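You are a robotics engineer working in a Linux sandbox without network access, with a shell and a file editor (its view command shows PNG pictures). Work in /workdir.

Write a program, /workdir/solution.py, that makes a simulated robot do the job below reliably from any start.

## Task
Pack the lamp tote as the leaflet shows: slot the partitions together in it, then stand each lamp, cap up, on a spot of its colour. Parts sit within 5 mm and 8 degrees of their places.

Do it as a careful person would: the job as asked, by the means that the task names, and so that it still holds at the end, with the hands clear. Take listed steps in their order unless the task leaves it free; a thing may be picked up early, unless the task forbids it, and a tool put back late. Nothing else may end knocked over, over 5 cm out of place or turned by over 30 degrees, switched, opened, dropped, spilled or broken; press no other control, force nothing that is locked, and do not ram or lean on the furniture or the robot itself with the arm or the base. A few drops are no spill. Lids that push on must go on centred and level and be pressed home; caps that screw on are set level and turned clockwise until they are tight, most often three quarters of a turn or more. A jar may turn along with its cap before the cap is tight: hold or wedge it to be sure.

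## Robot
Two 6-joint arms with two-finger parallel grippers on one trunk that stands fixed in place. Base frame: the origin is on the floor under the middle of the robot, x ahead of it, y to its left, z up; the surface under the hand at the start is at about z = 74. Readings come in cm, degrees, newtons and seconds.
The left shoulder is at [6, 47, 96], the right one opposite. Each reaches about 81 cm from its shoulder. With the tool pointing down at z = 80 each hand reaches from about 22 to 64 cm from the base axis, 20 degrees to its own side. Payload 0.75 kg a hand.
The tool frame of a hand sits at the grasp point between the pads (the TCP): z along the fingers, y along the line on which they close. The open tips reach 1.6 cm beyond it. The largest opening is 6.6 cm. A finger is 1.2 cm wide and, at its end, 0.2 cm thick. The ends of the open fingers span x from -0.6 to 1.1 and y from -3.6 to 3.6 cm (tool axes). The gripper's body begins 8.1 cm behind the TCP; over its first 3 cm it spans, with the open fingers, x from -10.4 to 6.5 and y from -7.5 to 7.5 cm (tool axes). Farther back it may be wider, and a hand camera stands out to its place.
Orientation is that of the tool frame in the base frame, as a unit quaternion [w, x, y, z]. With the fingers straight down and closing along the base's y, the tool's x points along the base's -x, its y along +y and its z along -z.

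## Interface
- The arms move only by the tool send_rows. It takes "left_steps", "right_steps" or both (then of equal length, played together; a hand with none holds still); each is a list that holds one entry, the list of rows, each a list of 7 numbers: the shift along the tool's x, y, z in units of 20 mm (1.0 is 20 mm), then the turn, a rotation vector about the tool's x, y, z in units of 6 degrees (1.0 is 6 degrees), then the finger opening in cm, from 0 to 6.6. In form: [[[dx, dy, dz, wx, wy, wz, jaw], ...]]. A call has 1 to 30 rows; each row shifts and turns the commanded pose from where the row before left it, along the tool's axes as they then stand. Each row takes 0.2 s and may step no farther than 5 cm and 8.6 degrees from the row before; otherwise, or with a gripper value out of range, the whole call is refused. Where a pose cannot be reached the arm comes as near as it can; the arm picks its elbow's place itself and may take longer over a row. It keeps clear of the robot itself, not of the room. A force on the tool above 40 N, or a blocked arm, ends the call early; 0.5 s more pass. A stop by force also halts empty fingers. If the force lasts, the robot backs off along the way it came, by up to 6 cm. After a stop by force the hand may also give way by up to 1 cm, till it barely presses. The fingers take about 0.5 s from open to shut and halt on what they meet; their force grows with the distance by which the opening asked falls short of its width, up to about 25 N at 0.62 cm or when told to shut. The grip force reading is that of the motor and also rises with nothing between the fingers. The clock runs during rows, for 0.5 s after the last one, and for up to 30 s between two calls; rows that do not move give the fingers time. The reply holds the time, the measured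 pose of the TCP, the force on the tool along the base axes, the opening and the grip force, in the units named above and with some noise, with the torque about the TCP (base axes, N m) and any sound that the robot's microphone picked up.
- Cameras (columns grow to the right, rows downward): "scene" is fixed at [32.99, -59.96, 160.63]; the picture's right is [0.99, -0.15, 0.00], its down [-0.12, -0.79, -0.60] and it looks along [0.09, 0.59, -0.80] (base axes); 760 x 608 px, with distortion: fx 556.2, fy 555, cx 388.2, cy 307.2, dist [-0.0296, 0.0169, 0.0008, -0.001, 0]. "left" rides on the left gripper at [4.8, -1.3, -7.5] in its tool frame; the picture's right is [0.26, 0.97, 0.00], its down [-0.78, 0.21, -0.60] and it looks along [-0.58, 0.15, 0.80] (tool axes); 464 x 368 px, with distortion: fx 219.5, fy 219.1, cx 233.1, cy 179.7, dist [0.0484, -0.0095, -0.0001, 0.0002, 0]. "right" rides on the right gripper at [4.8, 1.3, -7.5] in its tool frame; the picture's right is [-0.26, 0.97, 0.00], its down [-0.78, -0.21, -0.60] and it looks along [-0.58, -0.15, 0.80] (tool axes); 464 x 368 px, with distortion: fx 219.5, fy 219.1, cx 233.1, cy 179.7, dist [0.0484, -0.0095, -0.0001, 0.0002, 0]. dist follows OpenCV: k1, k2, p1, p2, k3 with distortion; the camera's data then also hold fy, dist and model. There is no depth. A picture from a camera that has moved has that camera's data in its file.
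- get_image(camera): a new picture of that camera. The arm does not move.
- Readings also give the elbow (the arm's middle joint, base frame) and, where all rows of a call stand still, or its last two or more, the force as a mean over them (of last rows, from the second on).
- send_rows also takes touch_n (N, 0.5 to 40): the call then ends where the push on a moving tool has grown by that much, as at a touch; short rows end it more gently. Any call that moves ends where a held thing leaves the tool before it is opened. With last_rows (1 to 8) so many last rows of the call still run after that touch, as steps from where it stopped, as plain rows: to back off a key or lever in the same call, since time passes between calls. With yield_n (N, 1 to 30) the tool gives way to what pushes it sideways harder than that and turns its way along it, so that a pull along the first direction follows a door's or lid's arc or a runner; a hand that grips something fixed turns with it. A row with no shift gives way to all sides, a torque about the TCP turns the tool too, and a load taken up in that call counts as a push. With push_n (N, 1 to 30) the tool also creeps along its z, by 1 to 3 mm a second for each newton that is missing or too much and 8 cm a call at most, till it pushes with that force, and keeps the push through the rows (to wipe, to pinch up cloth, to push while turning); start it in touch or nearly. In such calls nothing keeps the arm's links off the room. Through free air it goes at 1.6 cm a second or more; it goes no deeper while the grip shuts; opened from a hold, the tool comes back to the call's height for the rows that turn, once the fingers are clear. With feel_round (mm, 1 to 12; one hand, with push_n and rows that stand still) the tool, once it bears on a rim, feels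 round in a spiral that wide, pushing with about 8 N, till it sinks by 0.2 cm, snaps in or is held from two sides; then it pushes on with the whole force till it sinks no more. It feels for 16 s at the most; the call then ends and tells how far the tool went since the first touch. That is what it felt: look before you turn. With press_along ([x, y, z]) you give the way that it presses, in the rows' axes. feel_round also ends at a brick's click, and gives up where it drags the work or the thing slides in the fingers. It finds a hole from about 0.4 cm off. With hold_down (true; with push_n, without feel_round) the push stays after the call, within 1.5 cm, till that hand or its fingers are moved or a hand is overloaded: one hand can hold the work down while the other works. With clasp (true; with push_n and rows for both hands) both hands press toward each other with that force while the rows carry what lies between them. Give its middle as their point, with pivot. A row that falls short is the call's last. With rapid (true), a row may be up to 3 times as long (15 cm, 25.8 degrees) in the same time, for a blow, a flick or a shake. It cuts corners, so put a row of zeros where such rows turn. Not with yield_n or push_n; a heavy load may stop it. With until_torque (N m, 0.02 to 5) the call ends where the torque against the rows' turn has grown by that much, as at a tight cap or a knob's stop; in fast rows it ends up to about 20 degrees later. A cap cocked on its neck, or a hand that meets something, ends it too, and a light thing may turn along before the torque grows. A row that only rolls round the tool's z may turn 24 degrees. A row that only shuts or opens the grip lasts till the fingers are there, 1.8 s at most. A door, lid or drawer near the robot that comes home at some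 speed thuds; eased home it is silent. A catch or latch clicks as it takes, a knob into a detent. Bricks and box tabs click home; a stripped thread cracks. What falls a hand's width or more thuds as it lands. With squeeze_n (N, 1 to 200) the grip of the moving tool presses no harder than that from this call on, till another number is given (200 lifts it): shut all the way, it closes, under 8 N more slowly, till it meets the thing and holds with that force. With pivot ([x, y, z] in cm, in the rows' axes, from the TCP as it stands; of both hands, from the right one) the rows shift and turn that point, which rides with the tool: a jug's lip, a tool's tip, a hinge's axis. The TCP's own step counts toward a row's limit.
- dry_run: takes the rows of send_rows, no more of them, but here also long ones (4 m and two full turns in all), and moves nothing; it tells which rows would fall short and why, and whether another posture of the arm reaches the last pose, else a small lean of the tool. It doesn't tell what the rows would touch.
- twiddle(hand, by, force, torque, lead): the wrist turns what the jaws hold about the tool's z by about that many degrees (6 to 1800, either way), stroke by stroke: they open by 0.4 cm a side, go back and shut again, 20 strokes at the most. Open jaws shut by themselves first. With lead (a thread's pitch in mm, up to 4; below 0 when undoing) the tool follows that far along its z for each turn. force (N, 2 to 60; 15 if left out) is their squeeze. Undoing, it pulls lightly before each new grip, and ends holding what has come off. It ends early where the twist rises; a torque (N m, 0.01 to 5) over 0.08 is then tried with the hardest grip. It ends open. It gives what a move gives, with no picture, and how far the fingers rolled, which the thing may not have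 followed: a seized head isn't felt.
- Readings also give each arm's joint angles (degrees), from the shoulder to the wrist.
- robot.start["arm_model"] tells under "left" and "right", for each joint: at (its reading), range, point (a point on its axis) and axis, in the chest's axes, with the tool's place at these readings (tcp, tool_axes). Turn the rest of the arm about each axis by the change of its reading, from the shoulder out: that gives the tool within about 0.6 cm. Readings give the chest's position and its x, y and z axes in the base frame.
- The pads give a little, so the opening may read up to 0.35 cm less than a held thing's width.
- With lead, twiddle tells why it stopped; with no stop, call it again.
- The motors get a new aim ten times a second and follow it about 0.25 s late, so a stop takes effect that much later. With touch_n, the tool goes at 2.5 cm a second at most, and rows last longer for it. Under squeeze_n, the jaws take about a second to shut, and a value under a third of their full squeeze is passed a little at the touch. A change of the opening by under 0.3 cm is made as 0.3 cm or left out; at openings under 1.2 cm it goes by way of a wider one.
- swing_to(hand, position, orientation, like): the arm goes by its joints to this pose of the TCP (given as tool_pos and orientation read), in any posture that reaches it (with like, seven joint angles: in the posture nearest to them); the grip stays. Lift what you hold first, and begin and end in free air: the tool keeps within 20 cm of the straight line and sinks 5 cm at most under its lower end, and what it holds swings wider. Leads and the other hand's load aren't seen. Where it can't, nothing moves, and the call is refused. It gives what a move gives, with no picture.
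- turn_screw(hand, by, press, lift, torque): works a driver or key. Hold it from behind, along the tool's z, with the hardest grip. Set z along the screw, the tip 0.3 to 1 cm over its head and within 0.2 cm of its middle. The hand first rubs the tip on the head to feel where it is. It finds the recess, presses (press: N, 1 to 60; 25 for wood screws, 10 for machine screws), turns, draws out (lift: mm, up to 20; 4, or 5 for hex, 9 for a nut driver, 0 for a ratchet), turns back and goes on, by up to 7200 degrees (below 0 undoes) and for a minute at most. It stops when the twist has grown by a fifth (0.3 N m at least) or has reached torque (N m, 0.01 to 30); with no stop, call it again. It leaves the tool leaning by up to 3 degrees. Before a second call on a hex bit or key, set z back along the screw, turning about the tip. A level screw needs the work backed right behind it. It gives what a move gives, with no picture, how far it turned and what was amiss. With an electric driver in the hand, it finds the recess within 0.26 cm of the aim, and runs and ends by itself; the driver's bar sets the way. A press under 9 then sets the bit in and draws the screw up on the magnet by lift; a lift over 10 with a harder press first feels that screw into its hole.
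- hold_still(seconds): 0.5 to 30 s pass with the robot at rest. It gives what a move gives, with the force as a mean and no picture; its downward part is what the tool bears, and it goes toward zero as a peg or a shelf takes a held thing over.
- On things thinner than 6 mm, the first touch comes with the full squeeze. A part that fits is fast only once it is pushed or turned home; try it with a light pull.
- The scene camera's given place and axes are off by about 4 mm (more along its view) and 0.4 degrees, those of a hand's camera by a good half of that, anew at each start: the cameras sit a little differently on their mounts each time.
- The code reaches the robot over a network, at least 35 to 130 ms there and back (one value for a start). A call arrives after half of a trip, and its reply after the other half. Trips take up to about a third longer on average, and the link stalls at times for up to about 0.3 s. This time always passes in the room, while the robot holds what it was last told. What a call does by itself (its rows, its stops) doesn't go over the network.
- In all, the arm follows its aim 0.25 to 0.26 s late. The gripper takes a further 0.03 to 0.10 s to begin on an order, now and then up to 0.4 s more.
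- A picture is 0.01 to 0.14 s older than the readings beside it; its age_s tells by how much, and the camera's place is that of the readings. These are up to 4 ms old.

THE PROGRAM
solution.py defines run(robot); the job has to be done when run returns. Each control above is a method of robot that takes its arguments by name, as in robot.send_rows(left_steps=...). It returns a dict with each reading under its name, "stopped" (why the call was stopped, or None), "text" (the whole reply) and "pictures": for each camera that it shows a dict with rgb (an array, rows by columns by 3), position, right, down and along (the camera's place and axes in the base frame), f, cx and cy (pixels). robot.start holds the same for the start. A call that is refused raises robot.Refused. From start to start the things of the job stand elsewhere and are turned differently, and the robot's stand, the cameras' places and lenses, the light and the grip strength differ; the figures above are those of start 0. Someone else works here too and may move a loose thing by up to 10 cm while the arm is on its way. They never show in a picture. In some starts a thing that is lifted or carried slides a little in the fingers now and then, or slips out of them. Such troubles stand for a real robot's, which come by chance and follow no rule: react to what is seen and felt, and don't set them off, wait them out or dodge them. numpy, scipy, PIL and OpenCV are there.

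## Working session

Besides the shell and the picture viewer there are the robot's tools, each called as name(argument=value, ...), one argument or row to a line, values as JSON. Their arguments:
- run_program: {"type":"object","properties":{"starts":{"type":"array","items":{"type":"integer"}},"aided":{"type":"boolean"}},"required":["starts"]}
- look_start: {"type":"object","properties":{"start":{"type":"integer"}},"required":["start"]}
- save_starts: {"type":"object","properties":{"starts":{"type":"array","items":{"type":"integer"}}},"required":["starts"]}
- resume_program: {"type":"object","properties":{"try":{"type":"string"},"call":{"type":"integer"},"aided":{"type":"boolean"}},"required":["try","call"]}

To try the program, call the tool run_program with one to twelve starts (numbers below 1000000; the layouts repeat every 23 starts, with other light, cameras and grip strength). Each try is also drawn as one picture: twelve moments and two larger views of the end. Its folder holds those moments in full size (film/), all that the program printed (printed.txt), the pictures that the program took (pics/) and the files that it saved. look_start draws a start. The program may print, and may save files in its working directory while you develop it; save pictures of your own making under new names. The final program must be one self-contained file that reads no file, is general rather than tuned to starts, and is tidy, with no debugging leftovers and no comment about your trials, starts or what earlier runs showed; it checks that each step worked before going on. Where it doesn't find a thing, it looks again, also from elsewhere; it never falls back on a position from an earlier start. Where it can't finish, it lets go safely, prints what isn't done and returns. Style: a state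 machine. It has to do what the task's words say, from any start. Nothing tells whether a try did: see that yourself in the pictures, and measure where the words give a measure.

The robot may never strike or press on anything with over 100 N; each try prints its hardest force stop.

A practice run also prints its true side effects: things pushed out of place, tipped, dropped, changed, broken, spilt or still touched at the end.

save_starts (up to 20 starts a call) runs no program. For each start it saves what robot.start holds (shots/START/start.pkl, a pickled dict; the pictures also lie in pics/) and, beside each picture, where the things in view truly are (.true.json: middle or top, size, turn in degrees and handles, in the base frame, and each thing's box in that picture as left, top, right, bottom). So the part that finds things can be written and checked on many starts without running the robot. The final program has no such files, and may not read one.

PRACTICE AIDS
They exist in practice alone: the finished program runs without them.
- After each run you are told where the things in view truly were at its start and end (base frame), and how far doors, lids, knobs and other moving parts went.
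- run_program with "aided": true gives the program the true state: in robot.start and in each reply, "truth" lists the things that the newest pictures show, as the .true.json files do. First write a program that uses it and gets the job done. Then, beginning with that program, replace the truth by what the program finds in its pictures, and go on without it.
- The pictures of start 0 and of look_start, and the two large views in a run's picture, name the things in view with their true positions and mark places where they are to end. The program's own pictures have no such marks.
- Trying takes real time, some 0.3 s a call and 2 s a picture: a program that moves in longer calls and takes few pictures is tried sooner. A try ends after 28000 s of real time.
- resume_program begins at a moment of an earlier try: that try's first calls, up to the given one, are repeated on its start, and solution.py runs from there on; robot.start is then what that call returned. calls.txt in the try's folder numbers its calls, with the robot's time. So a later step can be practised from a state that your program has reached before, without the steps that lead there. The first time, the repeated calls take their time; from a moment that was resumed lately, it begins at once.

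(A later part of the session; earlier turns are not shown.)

run_program(
  starts=[1000,1001,1002,1003,1004,1005,1006,1007,1008,1009,1010,1011],
)

```text
start 1000: the program ran to its end; ended at 448 s after 179 calls; force stops 0; side effects: none; picture: runs/023_start1000/film.png
truly, at the start (base frame, cm): grey lamp tote middle [50.7, -16.6, 76.7], turned -88.0 degrees; long partition middle [65.1, -16.9, 77.3], turned -114.0 degrees; short partition middle [52.4, -36.4, 77.3], turned 2.0 degrees; short partition middle [52.5, -40.4, 77.3], turned 2.0 degrees; short partition middle [52.7, -44.3, 77.3], turned 2.0 degrees; short partition middle [52.8, -48.3, 77.3], turned 2.0 degrees; red reflector lamp middle [37.8, 1.1, 77.8], turned -76.0 degrees; red reflector lamp middle [33.1, -28.7, 77.8], turned 146.0 degrees; yellow reflector lamp middle [47.4, 14.5, 77.8], turned 38.0 degrees; yellow reflector lamp middle [38.2, 27.9, 77.8], turned 171.0 degrees; green reflector lamp middle [68.0, -38.4, 77.8], turned -131.0 degrees; green reflector lamp middle [65.6, 16.4, 77.8], turned 146.0 degrees; blue reflector lamp middle [34.2, -11.6, 77.8], turned 123.0 degrees; blue reflector lamp middle [37.7, -40.8, 77.8], turned 82.0 degrees; white reflector lamp middle [64.7, 26.2, 77.8], turned -49.0 degrees; white reflector lamp middle [35.0, 13.3, 77.8], turned -87.0 degrees
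truly, at the end (base frame, cm): grey lamp tote middle [50.7, -16.6, 76.7], turned -88.0 degrees; long partition middle [65.1, -16.9, 77.3], turned -114.0 degrees; short partition middle [52.4, -36.4, 77.3], turned 2.0 degrees; short partition middle [52.5, -40.4, 77.3], turned 2.0 degrees; short partition middle [52.7, -44.3, 77.3], turned 2.0 degrees; short partition middle [52.8, -48.3, 77.3], turned 2.0 degrees; red reflector lamp middle [33.1, -28.7, 77.8], turned 146.0 degrees; yellow reflector lamp middle [47.4, 14.5, 77.8], turned 38.0 degrees; yellow reflector lamp middle [38.2, 27.9, 77.8], turned 171.0 degrees; green reflector lamp middle [68.0, -38.4, 77.8], turned -131.0 degrees; green reflector lamp middle [65.6, 16.4, 77.8], turned 146.0 degrees; blue reflector lamp middle [34.2, -11.6, 77.8], turned 123.0 degrees; blue reflector lamp middle [37.7, -40.8, 77.8], turned 82.0 degrees; white reflector lamp middle [64.7, 26.2, 77.8], turned -49.0 degrees; white reflector lamp middle [35.0, 13.3, 77.8], turned -87.0 degrees; wide partition holder middle [52.6, -42.4, 75.1], turned 2.0 degrees
Trouble in search: not found: yellow lamp
Trouble in search: not found: yellow lamp
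Not done: long partition, short partition, short partition, short partition, short partition, red lamp, red lamp, yellow lamp, yellow lamp, green lamp, green lamp, blue lamp, blue lamp, white lamp, white lamp

start 1001: the program ran to its end; ended at 1110 s after 490 calls; force stops 0; side effects: none; picture: runs/023_start1001/film.png
truly, at the start (base frame, cm): grey lamp tote middle [43.0, -5.8, 76.7], turned -94.0 degrees; long partition middle [58.5, 0.9, 77.3], turned -77.0 degrees; short partition middle [48.8, -26.4, 77.3], turned -3.0 degrees; short partition middle [48.6, -30.4, 77.3], turned -3.0 degrees; short partition middle [48.4, -34.4, 77.3], turned -3.0 degrees; short partition middle [48.2, -38.3, 77.3], turned -3.0 degrees; red reflector lamp middle [40.1, 28.8, 77.8], turned 96.0 degrees; red reflector lamp middle [30.5, -28.0, 77.8], turned -91.0 degrees; yellow reflector lamp middle [62.8, 21.9, 77.8], turned -172.0 degrees; yellow reflector lamp middle [71.6, 25.1, 77.8], turned -150.0 degrees; green reflector lamp middle [60.0, -21.0, 77.8], turned -121.0 degrees; green reflector lamp middle [51.1, 35.9, 77.8], turned 86.0 degrees; blue reflector lamp middle [43.9, 18.6, 77.8], turned -40.0 degrees; blue reflector lamp middle [28.3, -9.2, 77.8], turned -118.0 degrees; white reflector lamp middle [32.4, 18.9, 77.8], turned -37.0 degrees; white reflector lamp middle [43.3, 42.0, 77.8], turned -176.0 degrees
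truly, at the end (base frame, cm): grey lamp tote middle [43.1, -5.8, 76.7], turned -95.0 degrees; long partition middle [43.1, -5.8, 76.9], turned -95.0 degrees; short partition middle [42.9, -8.6, 76.9], turned -4.0 degrees; short partition middle [42.4, -14.3, 76.9], turned -8.0 degrees; short partition middle [43.8, 2.7, 76.9], turned 175.0 degrees; short partition middle [43.3, -3.0, 76.9], turned -5.0 degrees; red reflector lamp middle [46.9, 5.3, 78.2], turned 31.0 degrees; red reflector lamp middle [41.2, 5.7, 78.2], turned -155.0 degrees; yellow reflector lamp middle [46.4, -0.3, 78.2], turned 171.0 degrees; yellow reflector lamp middle [40.9, 0.1, 78.2], turned 102.0 degrees; green reflector lamp middle [46.1, -6.1, 78.2], turned -110.0 degrees; green reflector lamp middle [40.4, -5.6, 78.2], turned 6.0 degrees; blue reflector lamp middle [39.9, -11.2, 78.2], turned -121.0 degrees; blue reflector lamp middle [45.5, -11.8, 78.2], turned -138.0 degrees; white reflector lamp middle [44.9, -17.4, 78.2], turned 34.0 degrees; white reflector lamp middle [39.4, -17.1, 78.2], turned -136.0 degrees
Trouble in insert: the red lamp does not go in
The tote is packed.

start 1002: the program ran to its end; ended at 1026 s after 463 calls; force stops 0; side effects: none; picture: runs/023_start1002/film.png
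truly, at the start (base frame, cm): grey lamp tote middle [37.4, -7.8, 76.7], turned -86.0 degrees; long partition middle [53.8, -8.6, 77.3], turned -82.0 degrees; short partition middle [42.7, -28.4, 77.3], turned -20.0 degrees; short partition middle [41.4, -32.2, 77.3], turned -20.0 degrees; short partition middle [40.0, -36.0, 77.3], turned -20.0 degrees; short partition middle [38.6, -39.7, 77.3], turned -20.0 degrees; red reflector lamp middle [42.2, 17.3, 77.8], turned -128.0 degrees; red reflector lamp middle [24.4, -17.1, 77.8], turned -111.0 degrees; yellow reflector lamp middle [34.4, 30.1, 77.8], turned -114.0 degrees; yellow reflector lamp middle [22.4, -0.6, 77.8], turned -88.0 degrees; green reflector lamp middle [40.6, -49.0, 77.8], turned -112.0 degrees; green reflector lamp middle [53.7, 12.0, 77.8], turned -65.0 degrees; blue reflector lamp middle [25.2, 7.3, 77.8], turned -151.0 degrees; blue reflector lamp middle [28.4, -33.6, 77.8], turned -90.0 degrees; white reflector lamp middle [62.0, 23.6, 77.8], turned -32.0 degrees; white reflector lamp middle [25.4, 17.3, 77.8], turned -66.0 degrees
truly, at the end (base frame, cm): grey lamp tote middle [37.3, -7.7, 76.7], turned -86.0 degrees; long partition middle [37.4, -7.7, 76.9], turned -86.0 degrees; short partition middle [37.5, -10.6, 76.9], turned 4.0 degrees; short partition middle [37.9, -16.2, 76.9], turned 4.0 degrees; short partition middle [36.8, 0.8, 76.9], turned 4.0 degrees; short partition middle [37.2, -4.9, 76.9], turned 3.0 degrees; red reflector lamp middle [39.5, 3.7, 78.2], turned -124.0 degrees; red reflector lamp middle [33.7, 3.4, 78.2], turned -123.0 degrees; yellow reflector lamp middle [34.1, -2.3, 78.2], turned -125.0 degrees; yellow reflector lamp middle [39.9, -2.0, 78.2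], turned -54.0 degrees; green reflector lamp middle [40.2, -7.6, 78.2], turned -63.0 degrees; green reflector lamp middle [34.6, -7.9, 78.2], turned -61.0 degrees; blue reflector lamp middle [34.9, -13.7, 78.2], turned -177.0 degrees; blue reflector lamp middle [40.6, -13.4, 78.2], turned 18.0 degrees; white reflector lamp middle [35.1, -19.3, 78.2], turned -88.0 degrees; white reflector lamp middle [40.9, -19.0, 78.2], turned -17.0 degrees
The tote is packed.

start 1003: the program ran to its end; ended at 1153 s after 490 calls; force stops 0; side effects: none; picture: runs/023_start1003/film.png
truly, at the start (base frame, cm): grey lamp tote middle [38.8, 6.0, 76.7], turned -81.0 degrees; long partition middle [52.0, 2.5, 77.3], turned -96.0 degrees; short partition middle [49.2, -24.1, 77.3], turned -20.0 degrees; short partition middle [47.9, -27.9, 77.3], turned -20.0 degrees; short partition middle [46.6, -31.6, 77.3], turned -20.0 degrees; short partition middle [45.2, -35.4, 77.3], turned -20.0 degrees; red reflector lamp middle [30.3, 42.8, 77.8], turned -6.0 degrees; red reflector lamp middle [33.6, -26.5, 77.8], turned 12.0 degrees; yellow reflector lamp middle [42.0, 28.1, 77.8], turned -39.0 degrees; yellow reflector lamp middle [43.0, 38.9, 77.8], turned -108.0 degrees; green reflector lamp middle [34.9, -15.7, 77.8], turned -168.0 degrees; green reflector lamp middle [61.2, 23.0, 77.8], turned 142.0 degrees; blue reflector lamp middle [51.9, 25.9, 77.8], turned 179.0 degrees; blue reflector lamp middle [26.3, -26.4, 77.8], turned -100.0 degrees; white reflector lamp middle [27.1, 31.2, 77.8], turned 72.0 degrees; white reflector lamp middle [24.5, 15.5, 77.8], turned 60.0 degrees
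truly, at the end (base frame, cm): grey lamp tote middle [38.8, 5.9, 76.7], turned -81.0 degrees; long partition middle [38.9, 5.9, 76.9], turned -81.0 degrees; short partition middle [38.4, 8.7, 76.9], turned 9.0 degrees; short partition middle [37.6, 14.3, 76.9], turned -171.0 degrees; short partition middle [39.3, 3.1, 76.9], turned 9.0 degrees; short partition middle [40.2, -2.6, 76.9], turned 9.0 degrees; red reflector lamp middle [39.9, 17.6, 78.2], turned -26.0 degrees; red reflector lamp middle [34.3, 16.7, 78.2], turned -68.0 degrees; yellow reflector lamp middle [35.2, 11.3, 78.2], turned -100.0 degrees; yellow reflector lamp middle [40.7, 12.1, 78.2], turned -129.0 degrees; green reflector lamp middle [36.1, 5.4, 78.2], turned -158.0 degrees; green reflector lamp middle [41.7, 6.3, 78.2], turned 33.0 degrees; blue reflector lamp middle [42.6, 0.8, 78.2], turned 174.0 degrees; blue reflector lamp middle [37.0, -0.3, 78.2], turned -90.0 degrees; white reflector lamp middle [43.5, -4.9, 78.2], turned -15.0 degrees; white reflector lamp middle [38.0, -5.9, 78.2], turned -11.0 degrees
The tote is packed.

start 1004: the program ran to its end; ended at 1108 s after 497 calls; force stops 0; side effects: none; picture: runs/023_start1004/film.png
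truly, at the start (base frame, cm): grey lamp tote middle [43.3, -0.9, 76.7], turned -86.0 degrees; long partition middle [56.5, 2.0, 77.3], turned -90.0 degrees; short partition middle [49.5, -25.0, 77.3], turned -13.0 degrees; short partition middle [48.6, -28.9, 77.3], turned -13.0 degrees; short partition middle [47.7, -32.8, 77.3], turned -13.0 degrees; short partition middle [46.8, -36.7, 77.3], turned -13.0 degrees; red reflector lamp middle [47.6, 21.5, 77.8], turned 166.0 degrees; red reflector lamp middle [29.9, -9.6, 77.8], turned 12.0 degrees; yellow reflector lamp middle [29.1, 12.2, 77.8], turned -130.0 degrees; yellow reflector lamp middle [38.9, 34.8, 77.8], turned -28.0 degrees; green reflector lamp middle [56.3, -16.7, 77.8], turned 94.0 degrees; green reflector lamp middle [55.8, 27.6, 77.8], turned -63.0 degrees; blue reflector lamp middle [56.5, 42.2, 77.8], turned 144.0 degrees; blue reflector lamp middle [29.1, -21.1, 77.8], turned 62.0 degrees; white reflector lamp middle [35.5, 24.4, 77.8], turned 83.0 degrees; white reflector lamp middle [42.7, 44.6, 77.8], turned 60.0 degrees
truly, at the end (base frame, cm): grey lamp tote middle [43.7, -1.0, 76.7], turned -86.0 degrees; long partition middle [43.7, -1.0, 76.9], turned -86.0 degrees; short partition middle [43.2, 7.6, 76.9], turned 3.0 degrees; short partition middle [44.3, -9.5, 76.9], turned 3.0 degrees; short partition middle [43.5, 1.8, 76.9], turned 4.0 degrees; short partition middle [43.9, -3.8, 76.9], turned 4.0 degrees; red reflector lamp middle [40.1, 10.2, 78.2], turned 154.0 degrees; red reflector lamp middle [45.8, 10.6, 78.2], turned 46.0 degrees; yellow reflector lamp middle [46.1, 4.9, 78.2], turned -112.0 degrees; yellow reflector lamp middle [40.5, 4.5, 78.2], turned -54.0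 degrees; green reflector lamp middle [40.9, -1.2, 78.2], turned 128.0 degrees; green reflector lamp middle [46.4, -0.8, 78.2], turned -74.0 degrees; blue reflector lamp middle [41.2, -6.7, 78.2], turned 132.0 degrees; blue reflector lamp middle [47.0, -6.6, 78.2], turned 65.0 degrees; white reflector lamp middle [41.4, -12.5, 78.2], turned -167.0 degrees; white reflector lamp middle [47.2, -12.3, 78.2], turned 79.0 degrees
The tote is packed.

start 1005: the program ran to its end; ended at 1051 s after 474 calls; force stops 0; side effects: none; picture: runs/023_start1005/film.png
truly, at the start (base frame, cm): grey lamp tote middle [36.5, -7.4, 76.7], turned -85.0 degrees; long partition middle [54.3, -5.9, 77.3], turned -87.0 degrees; short partition middle [46.7, -32.8, 77.3], turned -10.0 degrees; short partition middle [46.0, -36.7, 77.3], turned -10.0 degrees; short partition middle [45.3, -40.7, 77.3], turned -10.0 degrees; short partition middle [44.6, -44.6, 77.3], turned -10.0 degrees; red reflector lamp middle [54.8, 14.3, 77.8], turned -88.0 degrees; red reflector lamp middle [21.8, -40.0, 77.8], turned 162.0 degrees; yellow reflector lamp middle [23.2, 34.9, 77.8], turned 54.0 degrees; yellow reflector lamp middle [32.9, 14.3, 77.8], turned -132.0 degrees; green reflector lamp middle [24.1, -25.3, 77.8], turned 1.0 degrees; green reflector lamp middle [41.8, 17.8, 77.8], turned 101.0 degrees; blue reflector lamp middle [23.1, -2.2, 77.8], turned 10.0 degrees; blue reflector lamp middle [52.9, -25.8, 77.8], turned -3.0 degrees; white reflector lamp middle [40.9, 31.3, 77.8], turned -15.0 degrees; white reflector lamp middle [28.0, 25.4, 77.8], turned -3.0 degrees
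truly, at the end (base frame, cm): grey lamp tote middle [36.7, -7.4, 76.7], turned -84.0 degrees; long partition middle [36.7, -7.4, 76.9], turned -84.0 degrees; short partition middle [37.0, -10.2, 76.9], turned 6.0 degrees; short partition middle [37.5, -16.0, 76.9], turned 5.0 degrees; short partition middle [36.5, -4.5, 76.9], turned 6.0 degrees; short partition middle [35.8, 1.0, 76.9], turned 7.0 degrees; red reflector lamp middle [38.4, 4.3, 78.2], turned -97.0 degrees; red reflector lamp middle [32.7, 3.5, 78.2], turned -163.0 degrees; yellow reflector lamp middle [33.3, -1.9, 78.2], turned 45.0 degrees; yellow reflector lamp middle [38.9, -1.3, 78.2], turned -125.0 degrees; green reflector lamp middle [39.6, -7.2, 78.2], turned 6.0 degrees; green reflector lamp middle [34.0, -7.7, 78.2], turned 89.0 degrees; blue reflector lamp middle [40.1, -12.9, 78.2], turned 91.0 degrees; blue reflector lamp middle [34.4, -13.5, 78.2], turned 18.0 degrees; white reflector lamp middle [35.2, -19.0, 78.2], turned -158.0 degrees; white reflector lamp middle [40.7, -18.4, 78.2], turned -56.0 degrees
The tote is packed.

start 1006: the program ran to its end; ended at 1039 s after 467 calls; force stops 0; side effects: none; picture: runs/023_start1006/film.png
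truly, at the start (base frame, cm): grey lamp tote middle [34.5, 1.8, 76.7], turned -89.0 degrees; long partition middle [50.3, -5.9, 77.3], turned -90.0 degrees; short partition middle [39.6, -23.0, 77.3], turned 4.0 degrees; short partition middle [39.9, -27.0, 77.3], turned 4.0 degrees; short partition middle [40.2, -31.0, 77.3], turned 4.0 degrees; short partition middle [40.4, -35.0, 77.3], turned 4.0 degrees; red reflector lamp middle [66.0, 28.0, 77.8], turned 138.0 degrees; red reflector lamp middle [25.9, -18.8, 77.8], turned 14.0 degrees; yellow reflector lamp middle [26.9, 22.4, 77.8], turned 23.0 degrees; yellow reflector lamp middle [28.3, 33.9, 77.8], turned -40.0 degrees; green reflector lamp middle [29.3, -30.5, 77.8], turned -94.0 degrees; green reflector lamp middle [51.4, 36.3, 77.8], turned 11.0 degrees; blue reflector lamp middle [42.4, 39.8, 77.8], turned 114.0 degrees; blue reflector lamp middle [23.4, 4.8, 77.8], turned 30.0 degrees; white reflector lamp middle [38.5, 30.9, 77.8], turned -17.0 degrees; white reflector lamp middle [51.2, 22.4, 77.8], turned 77.0 degrees
truly, at the end (base frame, cm): grey lamp tote middle [34.6, 2.0, 76.7], turned -89.0 degrees; long partition middle [34.7, 2.0, 76.9], turned -89.0 degrees; short partition middle [34.5, 10.6, 76.9], turned -179.0 degrees; short partition middle [34.7, -6.6, 76.9], turned 1.0 degrees; short partition middle [34.7, -0.9, 76.9], turned 1.0 degrees; short partition middle [34.6, 4.8, 76.9], turned 1.0 degrees; red reflector lamp middle [37.3, 13.4, 78.2], turned 20.0 degrees; red reflector lamp middle [31.9, 13.2, 78.2], turned 75.0 degrees; yellow reflector lamp middle [37.4, 7.6, 78.2], turned 24.0 degrees; yellow reflector lamp middle [31.6, 7.6, 78.2], turned -55.0 degrees;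 green reflector lamp middle [31.9, 1.8, 78.2], turned -63.0 degrees; green reflector lamp middle [37.5, 2.0, 78.2], turned -18.0 degrees; blue reflector lamp middle [32.0, -3.7, 78.2], turned 89.0 degrees; blue reflector lamp middle [37.6, -3.9, 78.2], turned 1.0 degrees; white reflector lamp middle [37.9, -9.5, 78.2], turned -89.0 degrees; white reflector lamp middle [31.9, -9.6, 78.2], turned 32.0 degrees
The tote is packed.

start 1007: the program ran to its end; ended at 1226 s after 539 calls; force stops 0; side effects: none; picture: runs/023_start1007/film.png
truly, at the start (base frame, cm): grey lamp tote middle [37.7, -4.3, 76.7], turned -87.0 degrees; long partition middle [49.2, -11.9, 77.3], turned -92.0 degrees; short partition middle [47.2, -32.2, 77.3], turned -5.0 degrees; short partition middle [46.8, -36.2, 77.3], turned -5.0 degrees; short partition middle [46.4, -40.2, 77.3], turned -5.0 degrees; short partition middle [46.1, -44.2, 77.3], turned -5.0 degrees; red reflector lamp middle [58.1, 11.2, 77.8], turned -122.0 degrees; red reflector lamp middle [32.4, -30.5, 77.8], turned -30.0 degrees; yellow reflector lamp middle [22.7, -9.5, 77.8], turned 164.0 degrees; yellow reflector lamp middle [27.9, 24.6, 77.8], turned -53.0 degrees; green reflector lamp middle [29.3, -43.7, 77.8], turned -99.0 degrees; green reflector lamp middle [40.3, 18.2, 77.8], turned 99.0 degrees; blue reflector lamp middle [60.3, 22.8, 77.8], turned 72.0 degrees; blue reflector lamp middle [22.7, -17.9, 77.8], turned 113.0 degrees; white reflector lamp middle [41.3, 29.0, 77.8], turned 153.0 degrees; white reflector lamp middle [23.6, 13.8, 77.8], turned -133.0 degrees
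truly, at the end (base frame, cm): grey lamp tote middle [37.8, -4.1, 76.7], turned -87.0 degrees; long partition middle [37.8, -4.0, 76.9], turned -87.0 degrees; short partition middle [37.4, 4.5, 76.9], turned 3.0 degrees; short partition middle [38.0, -6.9, 76.9], turned 4.0 degrees; short partition middle [38.3, -12.5, 76.9], turned 2.0 degrees; short partition middle [37.7, -1.2, 76.9], turned 3.0 degrees; red reflector lamp middle [39.7, 7.6, 78.2], turned 137.0 degrees; red reflector lamp middle [34.3, 7.2, 78.2], turned -71.0 degrees; yellow reflector lamp middle [34.7, 1.4, 78.2], turned 167.0 degrees; yellow reflector lamp middle [40.3, 1.8, 78.2], turned -50.0 degrees; green reflector lamp middle [40.7, -3.7, 78.2], turned -65.0 degrees; green reflector lamp middle [35.0, -4.2, 78.2], turned 103.0 degrees; blue reflector lamp middle [35.1, -9.8, 78.2], turned 46.0 degrees; blue reflector lamp middle [41.1, -9.4, 78.2], turned 116.0 degrees; white reflector lamp middle [35.7, -15.5, 78.2], turned -174.0 degrees; white reflector lamp middle [41.3, -15.2, 78.2], turned -164.0 degrees
Trouble in insert: the white lamp does not go in
Trouble in fetch: the white lamp is not seen in its place
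The tote is packed.

start 1008: the program ran to its end; ended at 1151 s after 516 calls; force stops 0; side effects: none; picture: runs/023_start1008/film.png
truly, at the start (base frame, cm): grey lamp tote middle [50.3, -4.0, 76.7], turned -87.0 degrees; long partition middle [63.2, -15.0, 77.3], turned -95.0 degrees; short partition middle [46.9, -22.8, 77.3], turned -3.0 degrees; short partition middle [46.7, -26.8, 77.3], turned -3.0 degrees; short partition middle [46.4, -30.8, 77.3], turned -3.0 degrees; short partition middle [46.2, -34.8, 77.3], turned -3.0 degrees; red reflector lamp middle [56.0, 16.7, 77.8], turned -21.0 degrees; red reflector lamp middle [57.6, -40.2, 77.8], turned 2.0 degrees; yellow reflector lamp middle [35.4, -0.1, 77.8], turned -111.0 degrees; yellow reflector lamp middle [34.6, 23.9, 77.8], turned 144.0 degrees; green reflector lamp middle [31.9, -28.4, 77.8], turned 120.0 degrees; green reflector lamp middle [71.4, 20.9, 77.8], turned -120.0 degrees; blue reflector lamp middle [46.5, 18.8, 77.8], turned -160.0 degrees; blue reflector lamp middle [36.6, -8.8, 77.8], turned -15.0 degrees; white reflector lamp middle [47.5, 30.7, 77.8], turned 21.0 degrees; white reflector lamp middle [34.7, 7.5, 77.8], turned 176.0 degrees
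truly, at the end (base frame, cm): grey lamp tote middle [50.5, -3.7, 76.7], turned -87.0 degrees; long partition middle [50.6, -3.6, 76.9], turned -87.0 degrees; short partition middle [50.4, -0.7, 76.9], turned 2.0 degrees; short partition middle [50.1, 4.9, 76.9], turned 3.0 degrees; red reflector lamp middle [52.7, 7.9, 78.2], turned -33.0 degrees; red reflector lamp middle [47.1, 7.6, 78.2], turned 5.0 degrees; yellow reflector lamp middle [53.0, 2.2, 78.2], turned -93.0 degrees; yellow reflector lamp middle [47.3, 2.0, 78.2], turned 178.0 degrees; green reflector lamp middle [53.4, -3.4, 78.2], turned 64.0 degrees; green reflector lamp middle [47.6, -3.7, 78.2], turned -101.0 degrees; wide partition holder middle [46.5, -29.0, 75.1], turned -3.0 degrees
The tote is packed.

start 1009: the program ran to its end; ended at 1150 s after 522 calls; force stops 0; side effects: none; picture: runs/023_start1009/film.png
truly, at the start (base frame, cm): grey lamp tote middle [47.8, -13.5, 76.7], turned -91.0 degrees; long partition middle [65.4, -8.1, 77.3], turned -89.0 degrees; short partition middle [58.4, -40.6, 77.3], turned -37.0 degrees; short partition middle [56.1, -43.8, 77.3], turned -37.0 degrees; short partition middle [53.7, -47.0, 77.3], turned -37.0 degrees; short partition middle [51.3, -50.3, 77.3], turned -37.0 degrees; red reflector lamp middle [34.4, 10.8, 77.8], turned 153.0 degrees; red reflector lamp middle [33.9, -29.3, 77.8], turned 105.0 degrees; yellow reflector lamp middle [35.4, -0.2, 77.8], turned 66.0 degrees; yellow reflector lamp middle [50.2, 9.5, 77.8], turned 142.0 degrees; green reflector lamp middle [33.1, -39.8, 77.8], turned -111.0 degrees; green reflector lamp middle [36.3, 23.1, 77.8], turned -116.0 degrees; blue reflector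 lamp middle [58.4, 8.8, 77.8], turned -98.0 degrees; blue reflector lamp middle [35.6, -17.8, 77.8], turned 52.0 degrees; white reflector lamp middle [66.2, 20.2, 77.8], turned 132.0 degrees; white reflector lamp middle [48.9, 18.2, 77.8], turned 67.0 degrees
truly, at the end (base frame, cm): grey lamp tote middle [47.7, -13.4, 76.7], turned -91.0 degrees; long partition middle [47.7, -13.3, 76.9], turned -91.0 degrees; short partition middle [47.7, -16.2, 76.9], turned -1.0 degrees; short partition middle [47.5, -21.8, 76.9], turned -1.0 degrees; short partition middle [47.8, -10.5, 76.9], turned -1.0 degrees; short partition middle [47.9, -4.8, 76.9], turned -2.0 degrees; red reflector lamp middle [50.8, -2.0, 78.2], turned 137.0 degrees; red reflector lamp middle [45.2, -1.7, 78.2], turned 59.0 degrees; yellow reflector lamp middle [50.5, -7.8, 78.2], turned 50.0 degrees; yellow reflector lamp middle [45.1, -7.7, 78.2], turned 170.0 degrees; green reflector lamp middle [50.4, -13.5, 78.2], turned -82.0 degrees; green reflector lamp middle [44.7, -13.3, 78.2], turned 93.0 degrees; blue reflector lamp middle [50.4, -19.2, 78.2], turned -145.0 degrees; blue reflector lamp middle [44.6, -18.9, 78.2], turned 52.0 degrees; white reflector lamp middle [50.1, -24.9, 78.2], turned 145.0 degrees; white reflector lamp middle [44.5, -24.7, 78.2], turned 6.0 degrees
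The tote is packed.

start 1010: the program ran to its end; ended at 1149 s after 519 calls; force stops 0; side effects: none; picture: runs/023_start1010/film.png
truly, at the start (base frame, cm): grey lamp tote middle [46.5, 6.3, 76.7], turned -90.0 degrees; long partition middle [60.4, 6.0, 77.3], turned -88.0 degrees; short partition middle [58.8, -25.5, 77.3], turned -39.0 degrees; short partition middle [56.3, -28.6, 77.3], turned -39.0 degrees; short partition middle [53.8, -31.8, 77.3], turned -39.0 degrees; short partition middle [51.3, -34.9, 77.3], turned -39.0 degrees; red reflector lamp middle [32.5, 38.0, 77.8], turned 87.0 degrees; red reflector lamp middle [33.4, -36.0, 77.8], turned -168.0 degrees; yellow reflector lamp middle [66.1, 19.9, 77.8], turned -86.0 degrees; yellow reflector lamp middle [71.7, 31.7, 77.8], turned 162.0 degrees; green reflector lamp middle [37.0, -16.3, 77.8], turned -172.0 degrees; green reflector lamp middle [62.9, 41.8, 77.8], turned -134.0 degrees; blue reflector lamp middle [43.7, 31.8, 77.8], turned -157.0 degrees; blue reflector lamp middle [33.4, 0.6, 77.8], turned -50.0 degrees; white reflector lamp middle [33.0, 29.7, 77.8], turned 33.0 degrees; white reflector lamp middle [34.7, 19.3, 77.8], turned -170.0 degrees
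truly, at the end (base frame, cm): grey lamp tote middle [46.5, 6.2, 76.7], turned -90.0 degrees; long partition middle [46.5, 6.2, 76.9], turned -90.0 degrees; short partition middle [46.5, 14.7, 76.9], turned -180.0 degrees; short partition middle [46.5, 9.0, 76.9], turned 179.0 degrees; short partition middle [46.5, 3.4, 76.9], turned 0.0 degrees; short partition middle [46.5, -2.4, 76.9], turned -1.0 degrees; red reflector lamp middle [43.6, 17.7, 78.2], turned 72.0 degrees; red reflector lamp middle [49.4, 17.5, 78.2], turned -110.0 degrees; yellow reflector lamp middle [49.4, 11.8, 78.2], turned -177.0 degrees; yellow reflector lamp middle [43.6, 11.9, 78.2], turned 50.0 degrees; green reflector lamp middle [43.6, 6.1, 78.2], turned 127.0 degrees; green reflector lamp middle [49.4, 6.1, 78.2], turned -164.0 degrees; blue reflector lamp middle [43.6, 0.6, 78.2], turned -176.0 degrees; blue reflector lamp middle [49.4, 0.6, 78.2], turned -35.0 degrees; white reflector lamp middle [49.4, -5.3, 78.2], turned 90.0 degrees; white reflector lamp middle [43.8, -5.3, 78.2], turned -135.0 degrees
Trouble in fetch: the red lamp is not seen in its place
The tote is packed.

start 1011: the program ran to its end; ended at 1191 s after 553 calls; force stops 0; side effects: none; picture: runs/023_start1011/film.png
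truly, at the start (base frame, cm): grey lamp tote middle [47.7, -5.8, 76.7], turned -90.0 degrees; long partition middle [62.5, -1.3, 77.3], turned -72.0 degrees; short partition middle [48.1, -36.2, 77.3], turned 32.0 degrees; short partition middle [50.2, -39.6, 77.3], turned 32.0 degrees; short partition middle [52.3, -43.0, 77.3], turned 32.0 degrees; short partition middle [54.4, -46.4, 77.3], turned 32.0 degrees; red reflector lamp middle [48.4, 34.1, 77.8], turned -175.0 degrees; red reflector lamp middle [38.6, -25.7, 77.8], turned -126.0 degrees; yellow reflector lamp middle [50.5, 25.6, 77.8], turned -27.0 degrees; yellow reflector lamp middle [35.8, 1.6, 77.8], turned 4.0 degrees; green reflector lamp middle [64.1, -19.8, 77.8], turned 89.0 degrees; green reflector lamp middle [38.8, 19.8, 77.8], turned -54.0 degrees; blue reflector lamp middle [53.4, 16.0, 77.8], turned -93.0 degrees; blue reflector lamp middle [36.0, -17.6, 77.8], turned 77.0 degrees; white reflector lamp middle [61.7, 29.9, 77.8], turned 84.0 degrees; white reflector lamp middle [32.0, -9.6, 77.8], turned 73.0 degrees
truly, at the end (base frame, cm): grey lamp tote middle [47.7, -6.6, 76.7], turned -89.0 degrees; long partition middle [47.7, -6.5, 76.9], turned -89.0 degrees; short partition middle [47.8, -9.4, 76.9], turned 0.0 degrees; short partition middle [47.7, -3.7, 76.9], turned 0.0 degrees; short partition middle [47.8, -15.1, 76.9], turned 0.0 degrees; short partition middle [47.6, 1.9, 76.9], turned 1.0 degrees; red reflector lamp middle [50.4, 4.8, 78.2], turned 155.0 degrees; red reflector lamp middle [44.5, 4.8, 78.2], turned -170.0 degrees; yellow reflector lamp middle [44.6, -0.8, 78.2], turned -10.0 degrees; yellow reflector lamp middle [50.5, -0.7, 78.2], turned -9.0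 degrees; green reflector lamp middle [50.6, -6.5, 78.2], turned 106.0 degrees; green reflector lamp middle [44.7, -6.6, 78.2], turned -22.0 degrees; blue reflector lamp middle [44.8, -12.3, 78.2], turned -91.0 degrees; blue reflector lamp middle [50.5, -12.2, 78.2], turned 79.0 degrees; white reflector lamp middle [50.8, -17.9, 78.2], turned 27.0 degrees; white reflector lamp middle [45.1, -18.0, 78.2], turned 59.0 degrees
Trouble in insert: the long partition does not go in
Trouble in insert: the long partition does not go in
Trouble in insert: the long partition does not go in
The tote is packed.
```

```bash
cd /workdir && ls && ls runs/023_start1000 runs/023_start1000/pics | head -60 && cat runs/023_start1000/printed.txt && wc -l src/*.py solution.py
```

```text
dev
pics
runs
shots
solution.py
src
start0
tmp
runs/023_start1000:
calls.txt
film
film.png
pics
printed.txt
solution.py

runs/023_start1000/pics:
000_left.json
000_left.png
000_right.json
000_right.png
000_scene.json
000_scene.png
001_scene.json
001_scene.png
009_right.json
009_right.png
013_right.json
013_right.png
017_right.json
017_right.png
021_right.json
021_right.png
024_right.json
024_right.png
028_right.json
028_right.png
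031_right.json
031_right.png
036_left.json
036_left.png
039_left.json
039_left.png
041_left.json
041_left.png
044_left.json
044_left.png
046_left.json
046_left.png
049_left.json
049_left.png
051_left.json
051_left.png
054_left.json
054_left.png
056_right.json
056_right.png
059_right.json
059_right.png
061_left.json
061_left.png
064_left.json
064_left.png
066_right.json
066_right.png
069_left.json
069_left.png
071_left.json
Trouble in search: not found: yellow lamp
Trouble in search: not found: yellow lamp
Not done: long partition, short partition, short partition, short partition, short partition, red lamp, red lamp, yellow lamp, yellow lamp, green lamp, green lamp, blue lamp, blue lamp, white lamp, white lamp
   111 src/a_math.py
    85 src/b_kin.py
   302 src/c_view.py
   332 src/d_shapes.py
   100 src/e_rig.py
    62 src/f_space.py
   139 src/g_arm.py
   198 src/h_cell.py
   288 src/i_eyes.py
   263 src/j_plan.py
   505 src/k_job.py
  2385 solution.py
  4770 total
```

```bash
cd /workdir && cat src/c_view.py
```

```text
# ---------------------------------------------------------------- pictures

COLOURS = ['red', 'yellow', 'green', 'blue', 'white']
MAT_RGB = np.array([93.0, 116.0, 99.0])
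# Weights on red, green and blue for the contrasts that outlines are looked for in.
BRIGHT = np.array([1.0, 1.0, 1.0]) / 3
NOT_MAT = np.array([1.0, -2.0, 1.0])
BROWN = np.array([1.0, -0.3, -0.7])
PAINT = np.array([[0.6, -0.5, -0.1], [0.4, 0.2, -0.6], [-0.7, 0.9, -0.2], [-0.4, -0.3, 0.7],
                  [0.9, -1.0, 0.7]])
# A finger as two convex pieces: tool x, distance from the pad, tool z.
FINGER = [np.array([[0.55, 0, 1.6], [-0.55, 0, 1.6], [0.55, 0.22, 1.6], [-0.55, 0.22, 1.6],
                    [1.5, 0.4, -3.9], [2.0, 2.4, -5.7], [-2.9, 0.5, -5.8], [-2.9, 2.4, -5.8]]),
          np.array([[x, y, z] for y in (0.4, 2.4) for x, z in
                    ((1.4, -3.7), (2.5, -4.4), (2.95, -5.1), (2.9, -5.8), (2.0, -6.9), (-2.0, -6.9))])]


def ramp(x, a, b):
    return np.clip((x - a) / (b - a), 0, 1)


class View:
    """A picture, balanced on the green mat, with its lens and the camera's pose T."""

    def __init__(self, picture, gain=None):
        self.K = np.array([[picture['f'], 0, picture['cx']],
                           [0, picture.get('fy', picture['f']), picture['cy']], [0, 0, 1.0]])
        self.dist = np.array(picture.get('dist', np.zeros(5)), float)
        u, _, v = np.linalg.svd(np.array([picture['right'], picture['down'], picture['along']]).T)
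        self.T = pose(u @ v, picture['position'])
        rgb = cv2.GaussianBlur(np.asarray(picture['rgb'], np.float32)[..., :3], (0, 0), 0.7)
        self.size = np.array(rgb.shape[1::-1])
        log = np.log(rgb + 4)
        green = log[..., 1] - (log[..., 0] + log[..., 2]) / 2
        mat = (green > 0.11) & (green < 0.33) & (abs(log[..., 0] - log[..., 2]) < 0.3) & (rgb[..., 1] > 55)
        if mat.mean() > 0.04:
            gain = MAT_RGB / np.median(rgb[mat], axis=0)
        self.gain = np.ones(3) if gain is None else gain
        self.rgb = rgb * self.gain.astype(np.float32)
        self.blocked = np.zeros(rgb.shape[:2], np.uint8)
        self.doubt = spread(0.5, 0.5)
        self._kinds = None

    def project(self, P):
        """Pixels of world points; points behind or far beside the lens fall outside the picture."""
        c = (np.asarray(P, float) - self.T[:3, 3]) @ self.T[:3, :3]
        z = np.maximum(c[..., 2], 1e-3)
        x, y = c[..., 0] / z, c[..., 1] / z
        r = np.minimum(x * x + y * y, 2.5)
        k1, k2, p1, p2, k3 = self.dist[:5]
        g = 1 + r * (k1 + r * (k2 + r * k3))
        uv = np.stack([self.K[0, 0] * (x * g + p2 * r) + self.K[0, 2],
                       self.K[1, 1] * (y * g + p1 * r) + self.K[1, 2]], -1)
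        near = r < 2.5
        uv[..., 0] += near * self.K[0, 0] * 2 * x * (p1 * y + p2 * x)
        uv[..., 1] += near * self.K[1, 1] * 2 * y * (p1 * y + p2 * x)
        return np.clip(uv, -2e4, 2e4)

    def lookup(self, image, uv):
        """The image's values at these pixels and whether each is in the picture and unblocked."""
        ij = np.rint(uv).astype(int)
        inside = (ij >= 2).all(-1) & (ij < self.size - 2).all(-1)
        i, j = np.clip(ij[..., 0], 0, self.size[0] - 1), np.clip(ij[..., 1], 0, self.size[1] - 1)
        return image[j, i], inside & (self.blocked[j, i] == 0)

    def sees(self, P):
        return self.lookup(self.blocked, self.project(P))[1]

    def block(self, corners, margin):
        """Mask out the picture of a convex body."""
        pairs = np.array(list(itertools.combinations(range(len(corners)), 2)))
        t = np.linspace(0, 1, 6)[:, None, None]
        P = (corners[pairs[:, 0]] * t + corners[pairs[:, 1]] * (1 - t)).reshape(-1, 3)
        P = P[(P - self.T[:3, 3]) @ self.T[:3, 2] > 0.5]
        if len(P) > 2:
            hull = cv2.convexHull(np.rint(self.project(P)).astype(np.int32))
            cv2.fillConvexPoly(self.blocked, hull, 1)
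            cv2.polylines(self.blocked, [hull], True, 1, 2 * margin)

    def block_balls(self, balls):
        local = (balls[:, :3] - self.T[:3, 3]) @ self.T[:3, :3]
        for c, uv, r in zip(local, self.project(balls[:, :3]), balls[:, 3]):
            if c[2] > 0.5 * np.linalg.norm(c) and c[2] > r:
                size = self.K[0, 0] * r * np.linalg.norm(c) / c[2] ** 2
                cv2.circle(self.blocked, tuple(np.rint(uv).astype(int).tolist()), int(size) + 2, 1, -1)

    def block_fingers(self, tool, jaw, margin):
        for side in (-1, 1):
            for piece in FINGER:
                self.block(apply(tool, (piece + [0, jaw / 2, 0]) * [1, side, 1]), margin)

    def kind(self, name):
        """How surely each pixel shows a paint colour, the mat, card or plain grey (0 to 1)."""
        if self._kinds is None:
            rgb = cv2.GaussianBlur(self.rgb, (0, 0), 0.7)
            log = np.log(rgb + 4)
            u, v = log[..., 0] - log[..., 1], log[..., 2] - log[..., 1]
            top, green = rgb.max(-1), -(u + v) / 2
            lit = ramp(top, 22, 36)
            plain = ramp(green, 0.14, 0.08) * ramp(abs(u - v), 0.42, 0.3)
            self._kinds = {
                'red': ramp(u, 0.5, 0.75) * ramp(u + v, 0.1, 0.35) * lit,
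                'yellow': ramp(-v - 2 * u, 0.2, 0.5) * ramp(u, -0.15, -0.03) * ramp(v, -0.6, -0.8) * lit,
                'green': ramp(u, -0.4, -0.6) * ramp(v, -0.2, -0.4) * lit,
                'blue': ramp(v - u, 0.45, 0.7) * ramp(v, 0.12, 0.28) * lit,
                'white': plain * ramp(top, 70, 105),
                'plain': plain,
                'mat': ramp(green, 0.08, 0.14) * ramp(green, 0.5, 0.36) * ramp(u, -0.03, -0.1)
                * ramp(v, 0.12, 0.02) * lit,
                'card': ramp(u - v, 0.3, 0.48) * ramp(u, 0.04, 0.13) * ramp(u + v, 0.25, 0.05)
                * ramp(-v - 2 * u, 0.65, 0.4) * lit}
        return self._kinds[name]


def propose(view, marks, places, count, apart):
    """The places (x, y, yaw) at which a body's marks best show their kinds, with their scores."""
    c, s = np.cos(places[:, 2:]), np.sin(places[:, 2:])
    total, seen = np.zeros(len(places)), np.zeros(len(places))
    for kind, M in marks:
        P = np.stack([places[:, :1] + c * M[:, 0] - s * M[:, 1], places[:, 1:2] + s * M[:, 0] + c * M[:, 1],
                      np.broadcast_to(TABLE_Z + M[:, 2], (len(places), len(M)))], -1).astype(np.float32)
        value, ok = view.lookup(view.kind(kind), view.project(P))
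        total += (value * ok).sum(1)
        seen += ok.sum(1)
    score = total / (seen + 0.3 * sum(len(M) for _, M in marks))
    found = []
    while len(found) < count and score.max() > 0:
        k = score.argmax()
        found.append((flat_pose(*places[k]), score[k]))
        score[(np.linalg.norm(places[:, :2] - places[k, :2], axis=1) < apart)
              & (abs(wrap(places[:, 2] - places[k, 2])) < 0.5)] = 0
    return found


# ---------------------------------------------------------------- fitting outlines

class Outline:
    """Sample points of a body's edges, in its own frame.

    Each has a tangent, a direction toward the side on which its contrast is higher, that
    contrast, and how far off (in pixels) such an edge is expected to be read.
    """

    def __init__(self):
        self.rows = []

    def points(self, P, tangent, inward, contrast, noise=0.5):
        P = np.atleast_2d(P)
        parts = [np.broadcast_to(x, P.shape) for x in (P, tangent, inward, contrast)]
        self.rows.append(np.hstack(parts + [np.full((len(P), 1), noise)]))

    def line(self, a, b, inward, contrast, noise=0.5, step=0.5):
        a, b = np.array(a, float), np.array(b, float)
        n = max(1, int(np.linalg.norm(b - a) / step))
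        self.points(a + (b - a) * ((np.arange(n) + 0.5) / n)[:, None], unit(b - a), inward, contrast, noise)

    def table(self):
        return np.vstack(self.rows) if self.rows else np.zeros((0, 13))


def box(T, low, high):
    return T, np.array(low, float), np.array(high, float)


def hidden(eye, P, boxes):
    """Which points one of the boxes hides from the eye."""
    out = np.zeros(len(P), bool)
    for T, low, high in boxes:
        Ti = inv(T)
        e = apply(Ti, eye)
        d = apply(Ti, P) - e
        d[abs(d) < 1e-9] = 1e-9
        a, b = (low + 0.02 - e) / d, (high - 0.02 - e) / d
        enter, leave = np.minimum(a, b).max(1), np.maximum(a, b).min(1)
        out |= (enter < leave) & (leave > 0) & (enter < 1)
    return out


class Probe:
    """A body's outline laid over a view, with the edge strength along each sample's normal."""

    STEP = 0.5

    def __init__(self, view, shape, T, boxes, reach):
        eye = view.T[:3, 3]
        S = shape.outline(apply(inv(T), eye)).table()
        P = apply(T, S[:, :3])
        keep = view.sees(P) & ~hidden(eye, P, list(boxes) + (shape.boxes(T) if shape.hides_itself else []))
        S, P = S[keep], P[keep]
        uv = view.project(P)
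        along = unit(view.project(P + 0.02 * S[:, 3:6] @ T[:3, :3].T) - uv)
        normal = along[:, ::-1] * [1, -1]
        inward = view.project(P + 0.02 * S[:, 6:9] @ T[:3, :3].T) - uv
        normal *= np.where((normal * inward).sum(1) < 0, -1, 1)[:, None]
        gradient = np.stack([((view.project(P + 0.01 * e) - uv) * normal).sum(1) / 0.01 for e in np.eye(3)], 1)
        self.J = np.hstack([np.cross(P - T[:3, 3], gradient), gradient])
        self.noise, self.n = S[:, 12], len(S)
        self.s = np.arange(-reach - 1, reach + 1.01, self.STEP)
        self.strength = np.zeros((self.n, len(self.s)))
        if self.n:
            offsets = np.r_[self.s[0] - self.STEP, self.s, self.s[-1] + self.STEP]
            Q = (uv[:, None] + normal[:, None] * offsets[:, None])
            profile = sum(cv2.remap(view.rgb, (Q + t * along[:, None]).astype(np.float32), None,
                                    cv2.INTER_LINEAR, borderMode=cv2.BORDER_REPLICATE)
                          for t in (-1.2, 0, 1.2)) / 3
            value = (profile * S[:, None, 9:12]).sum(-1)
            level = profile[:, 1:-1].mean(-1) + 25
            self.strength = (value[:, 2:] - value[:, :-2]) / level * view.lookup(view.blocked, Q[:, 1:-1])[1]

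    def scores(self, twists, blur):
        """Mean edge evidence with the body moved by each twist."""
        evidence = ramp(self.strength, 0.015, 0.06).astype(np.float32)
        evidence = cv2.GaussianBlur(evidence, (0, 1), blur / self.STEP, sigmaY=0.01)
        k = np.rint((twists @ self.J.T - self.s[0]) / self.STEP).astype(int)
        ok = (k >= 0) & (k < len(self.s))
        return (evidence[np.arange(self.n), np.clip(k, 0, len(self.s) - 1)] * ok).mean(1)

    def matches(self, width):
        """Offset of the likeliest edge on each normal, and how clear it is (0 to 1)."""
        D = self.strength
        peak = (D[:, 1:-1] >= D[:, :-2]) & (D[:, 1:-1] > D[:, 2:]) & (D[:, 1:-1] > 0.018)
        merit = peak * np.minimum(D[:, 1:-1], 0.1) * np.exp(-0.5 * (self.s[1:-1] / width) ** 2)
        k, i = merit.argmax(1) + 1, np.arange(self.n)
        a, b, c = D[i, k - 1], D[i, k], D[i, k + 1]
        fine = np.clip(0.5 * (a - c) / np.minimum(a - 2 * b + c, -1e-9), -0.5, 0.5)
        return self.s[k] + fine * self.STEP, (merit.max(1) > 0) * ramp(b, 0.01, 0.05)


class Fit:
    """The pose T of a body that best lays its outline on the edges in some views.

    cov is the doubt of the first guess as a twist.  With private set, each camera may also be off
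    by its view's doubt.  share is the part of the outline in sight that found its edge.
    """

    CORRELATED = 8.0

    def __init__(self, views, shape, guess, cov, boxes, private=False):
        self.views, self.shape, self.boxes, self.guess = views, shape, boxes, guess
        self.cov = cov + 1e-10 * np.eye(6)
        self.x = np.zeros(6 + 6 * len(views))
        self.prior = np.zeros((len(self.x), len(self.x)))
        self.prior[:6, :6] = np.linalg.inv(self.cov)
        for k, view in enumerate(views):
            doubt = seen_from(view.T, view.doubt, guess[:3, 3]) * private
            self.prior[6 + 6 * k:12 + 6 * k, 6 + 6 * k:12 + 6 * k] = np.linalg.inv(doubt + 1e-12 * np.eye(6))
        self.search()
        for width in (2.5, 1.8, 1.3, 1.1):
            self.refine(width)
        self.T = twisted(guess, self.x[:6])

    def good(self, share=0.5, hits=25):
        return self.share >= share and self.hits >= hits

    def seen_pose(self, k):
        return twisted(self.guess, self.x[:6] + self.x[6 + 6 * k:12 + 6 * k])

    def probes(self, reach):
        return [Probe(v, self.shape, self.seen_pose(k), self.boxes, reach) for k, v in enumerate(self.views)]

    def search(self):
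        """Narrow a cloud of twists drawn from the doubt down to the best supported one."""
        probes = [p for p in self.probes(14) if p.n]
        if not probes:
            return
        total = sum(p.n for p in probes)
        pixels = max(np.sqrt(np.median(((p.J @ self.cov) * p.J).sum(1))) for p in probes)
        rng = np.random.default_rng(0)
        root = np.linalg.cholesky(self.cov)
        cloud = np.vstack([np.zeros(6), rng.normal(size=(900, 6)) * 1.3])
        for scale in (0.45, 0.25, 0.14, 0.08):
            blur = float(np.clip(pixels * scale, 0.6, 3.0))
            score = sum(p.scores(cloud @ root.T, blur) * p.n for p in probes) / total
            best = cloud[np.argsort(0.003 * (cloud ** 2).sum(1) - score)[:25]]
            cloud = np.vstack([best, np.repeat(best, 16, 0) + rng.normal(size=(400, 6)) * scale])
        self.x[:6] = root @ best[0]

    def refine(self, width):
        probes = self.probes(2.5 * width)
        J, found, clear, noise = np.zeros((0, len(self.x))), [], [], []
        for k, probe in enumerate(probes):
            rows = np.zeros((probe.n, len(self.x)))
            rows[:, :6] = rows[:, 6 + 6 * k:12 + 6 * k] = probe.J
            offset, weight = probe.matches(width)
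            J, found = np.vstack([J, rows]), np.r_[found, offset]
            clear, noise = np.r_[clear, weight], np.r_[noise, probe.noise]
        step = np.zeros(len(self.x))
        for _ in range(5):
            miss = found - J @ step
            weight = clear / (1 + (miss / (0.5 * width)) ** 2) ** 2 / noise ** 2 / self.CORRELATED
            data = J.T @ (J * weight[:, None])
            step = np.linalg.solve(data + self.prior, J.T @ (weight * found) - self.prior @ self.x)
        self.x = self.x + step
        hits = (clear > 0.2) & (abs(found - J @ step) < np.maximum(1.0, 0.08 * np.linalg.norm(J[:, 3:6], axis=1)))
        self.hits, self.seen = int(hits.sum()), len(hits)
        self.share = self.hits / max(self.seen, 1)
        self.merit = self.hits * self.share ** 2
        self.info = data[:6, :6]
        self.pull = J[:, :6].T @ (weight * (found - J @ step))
        self.doubt = np.linalg.inv(data + self.prior)[:6, :6]
```

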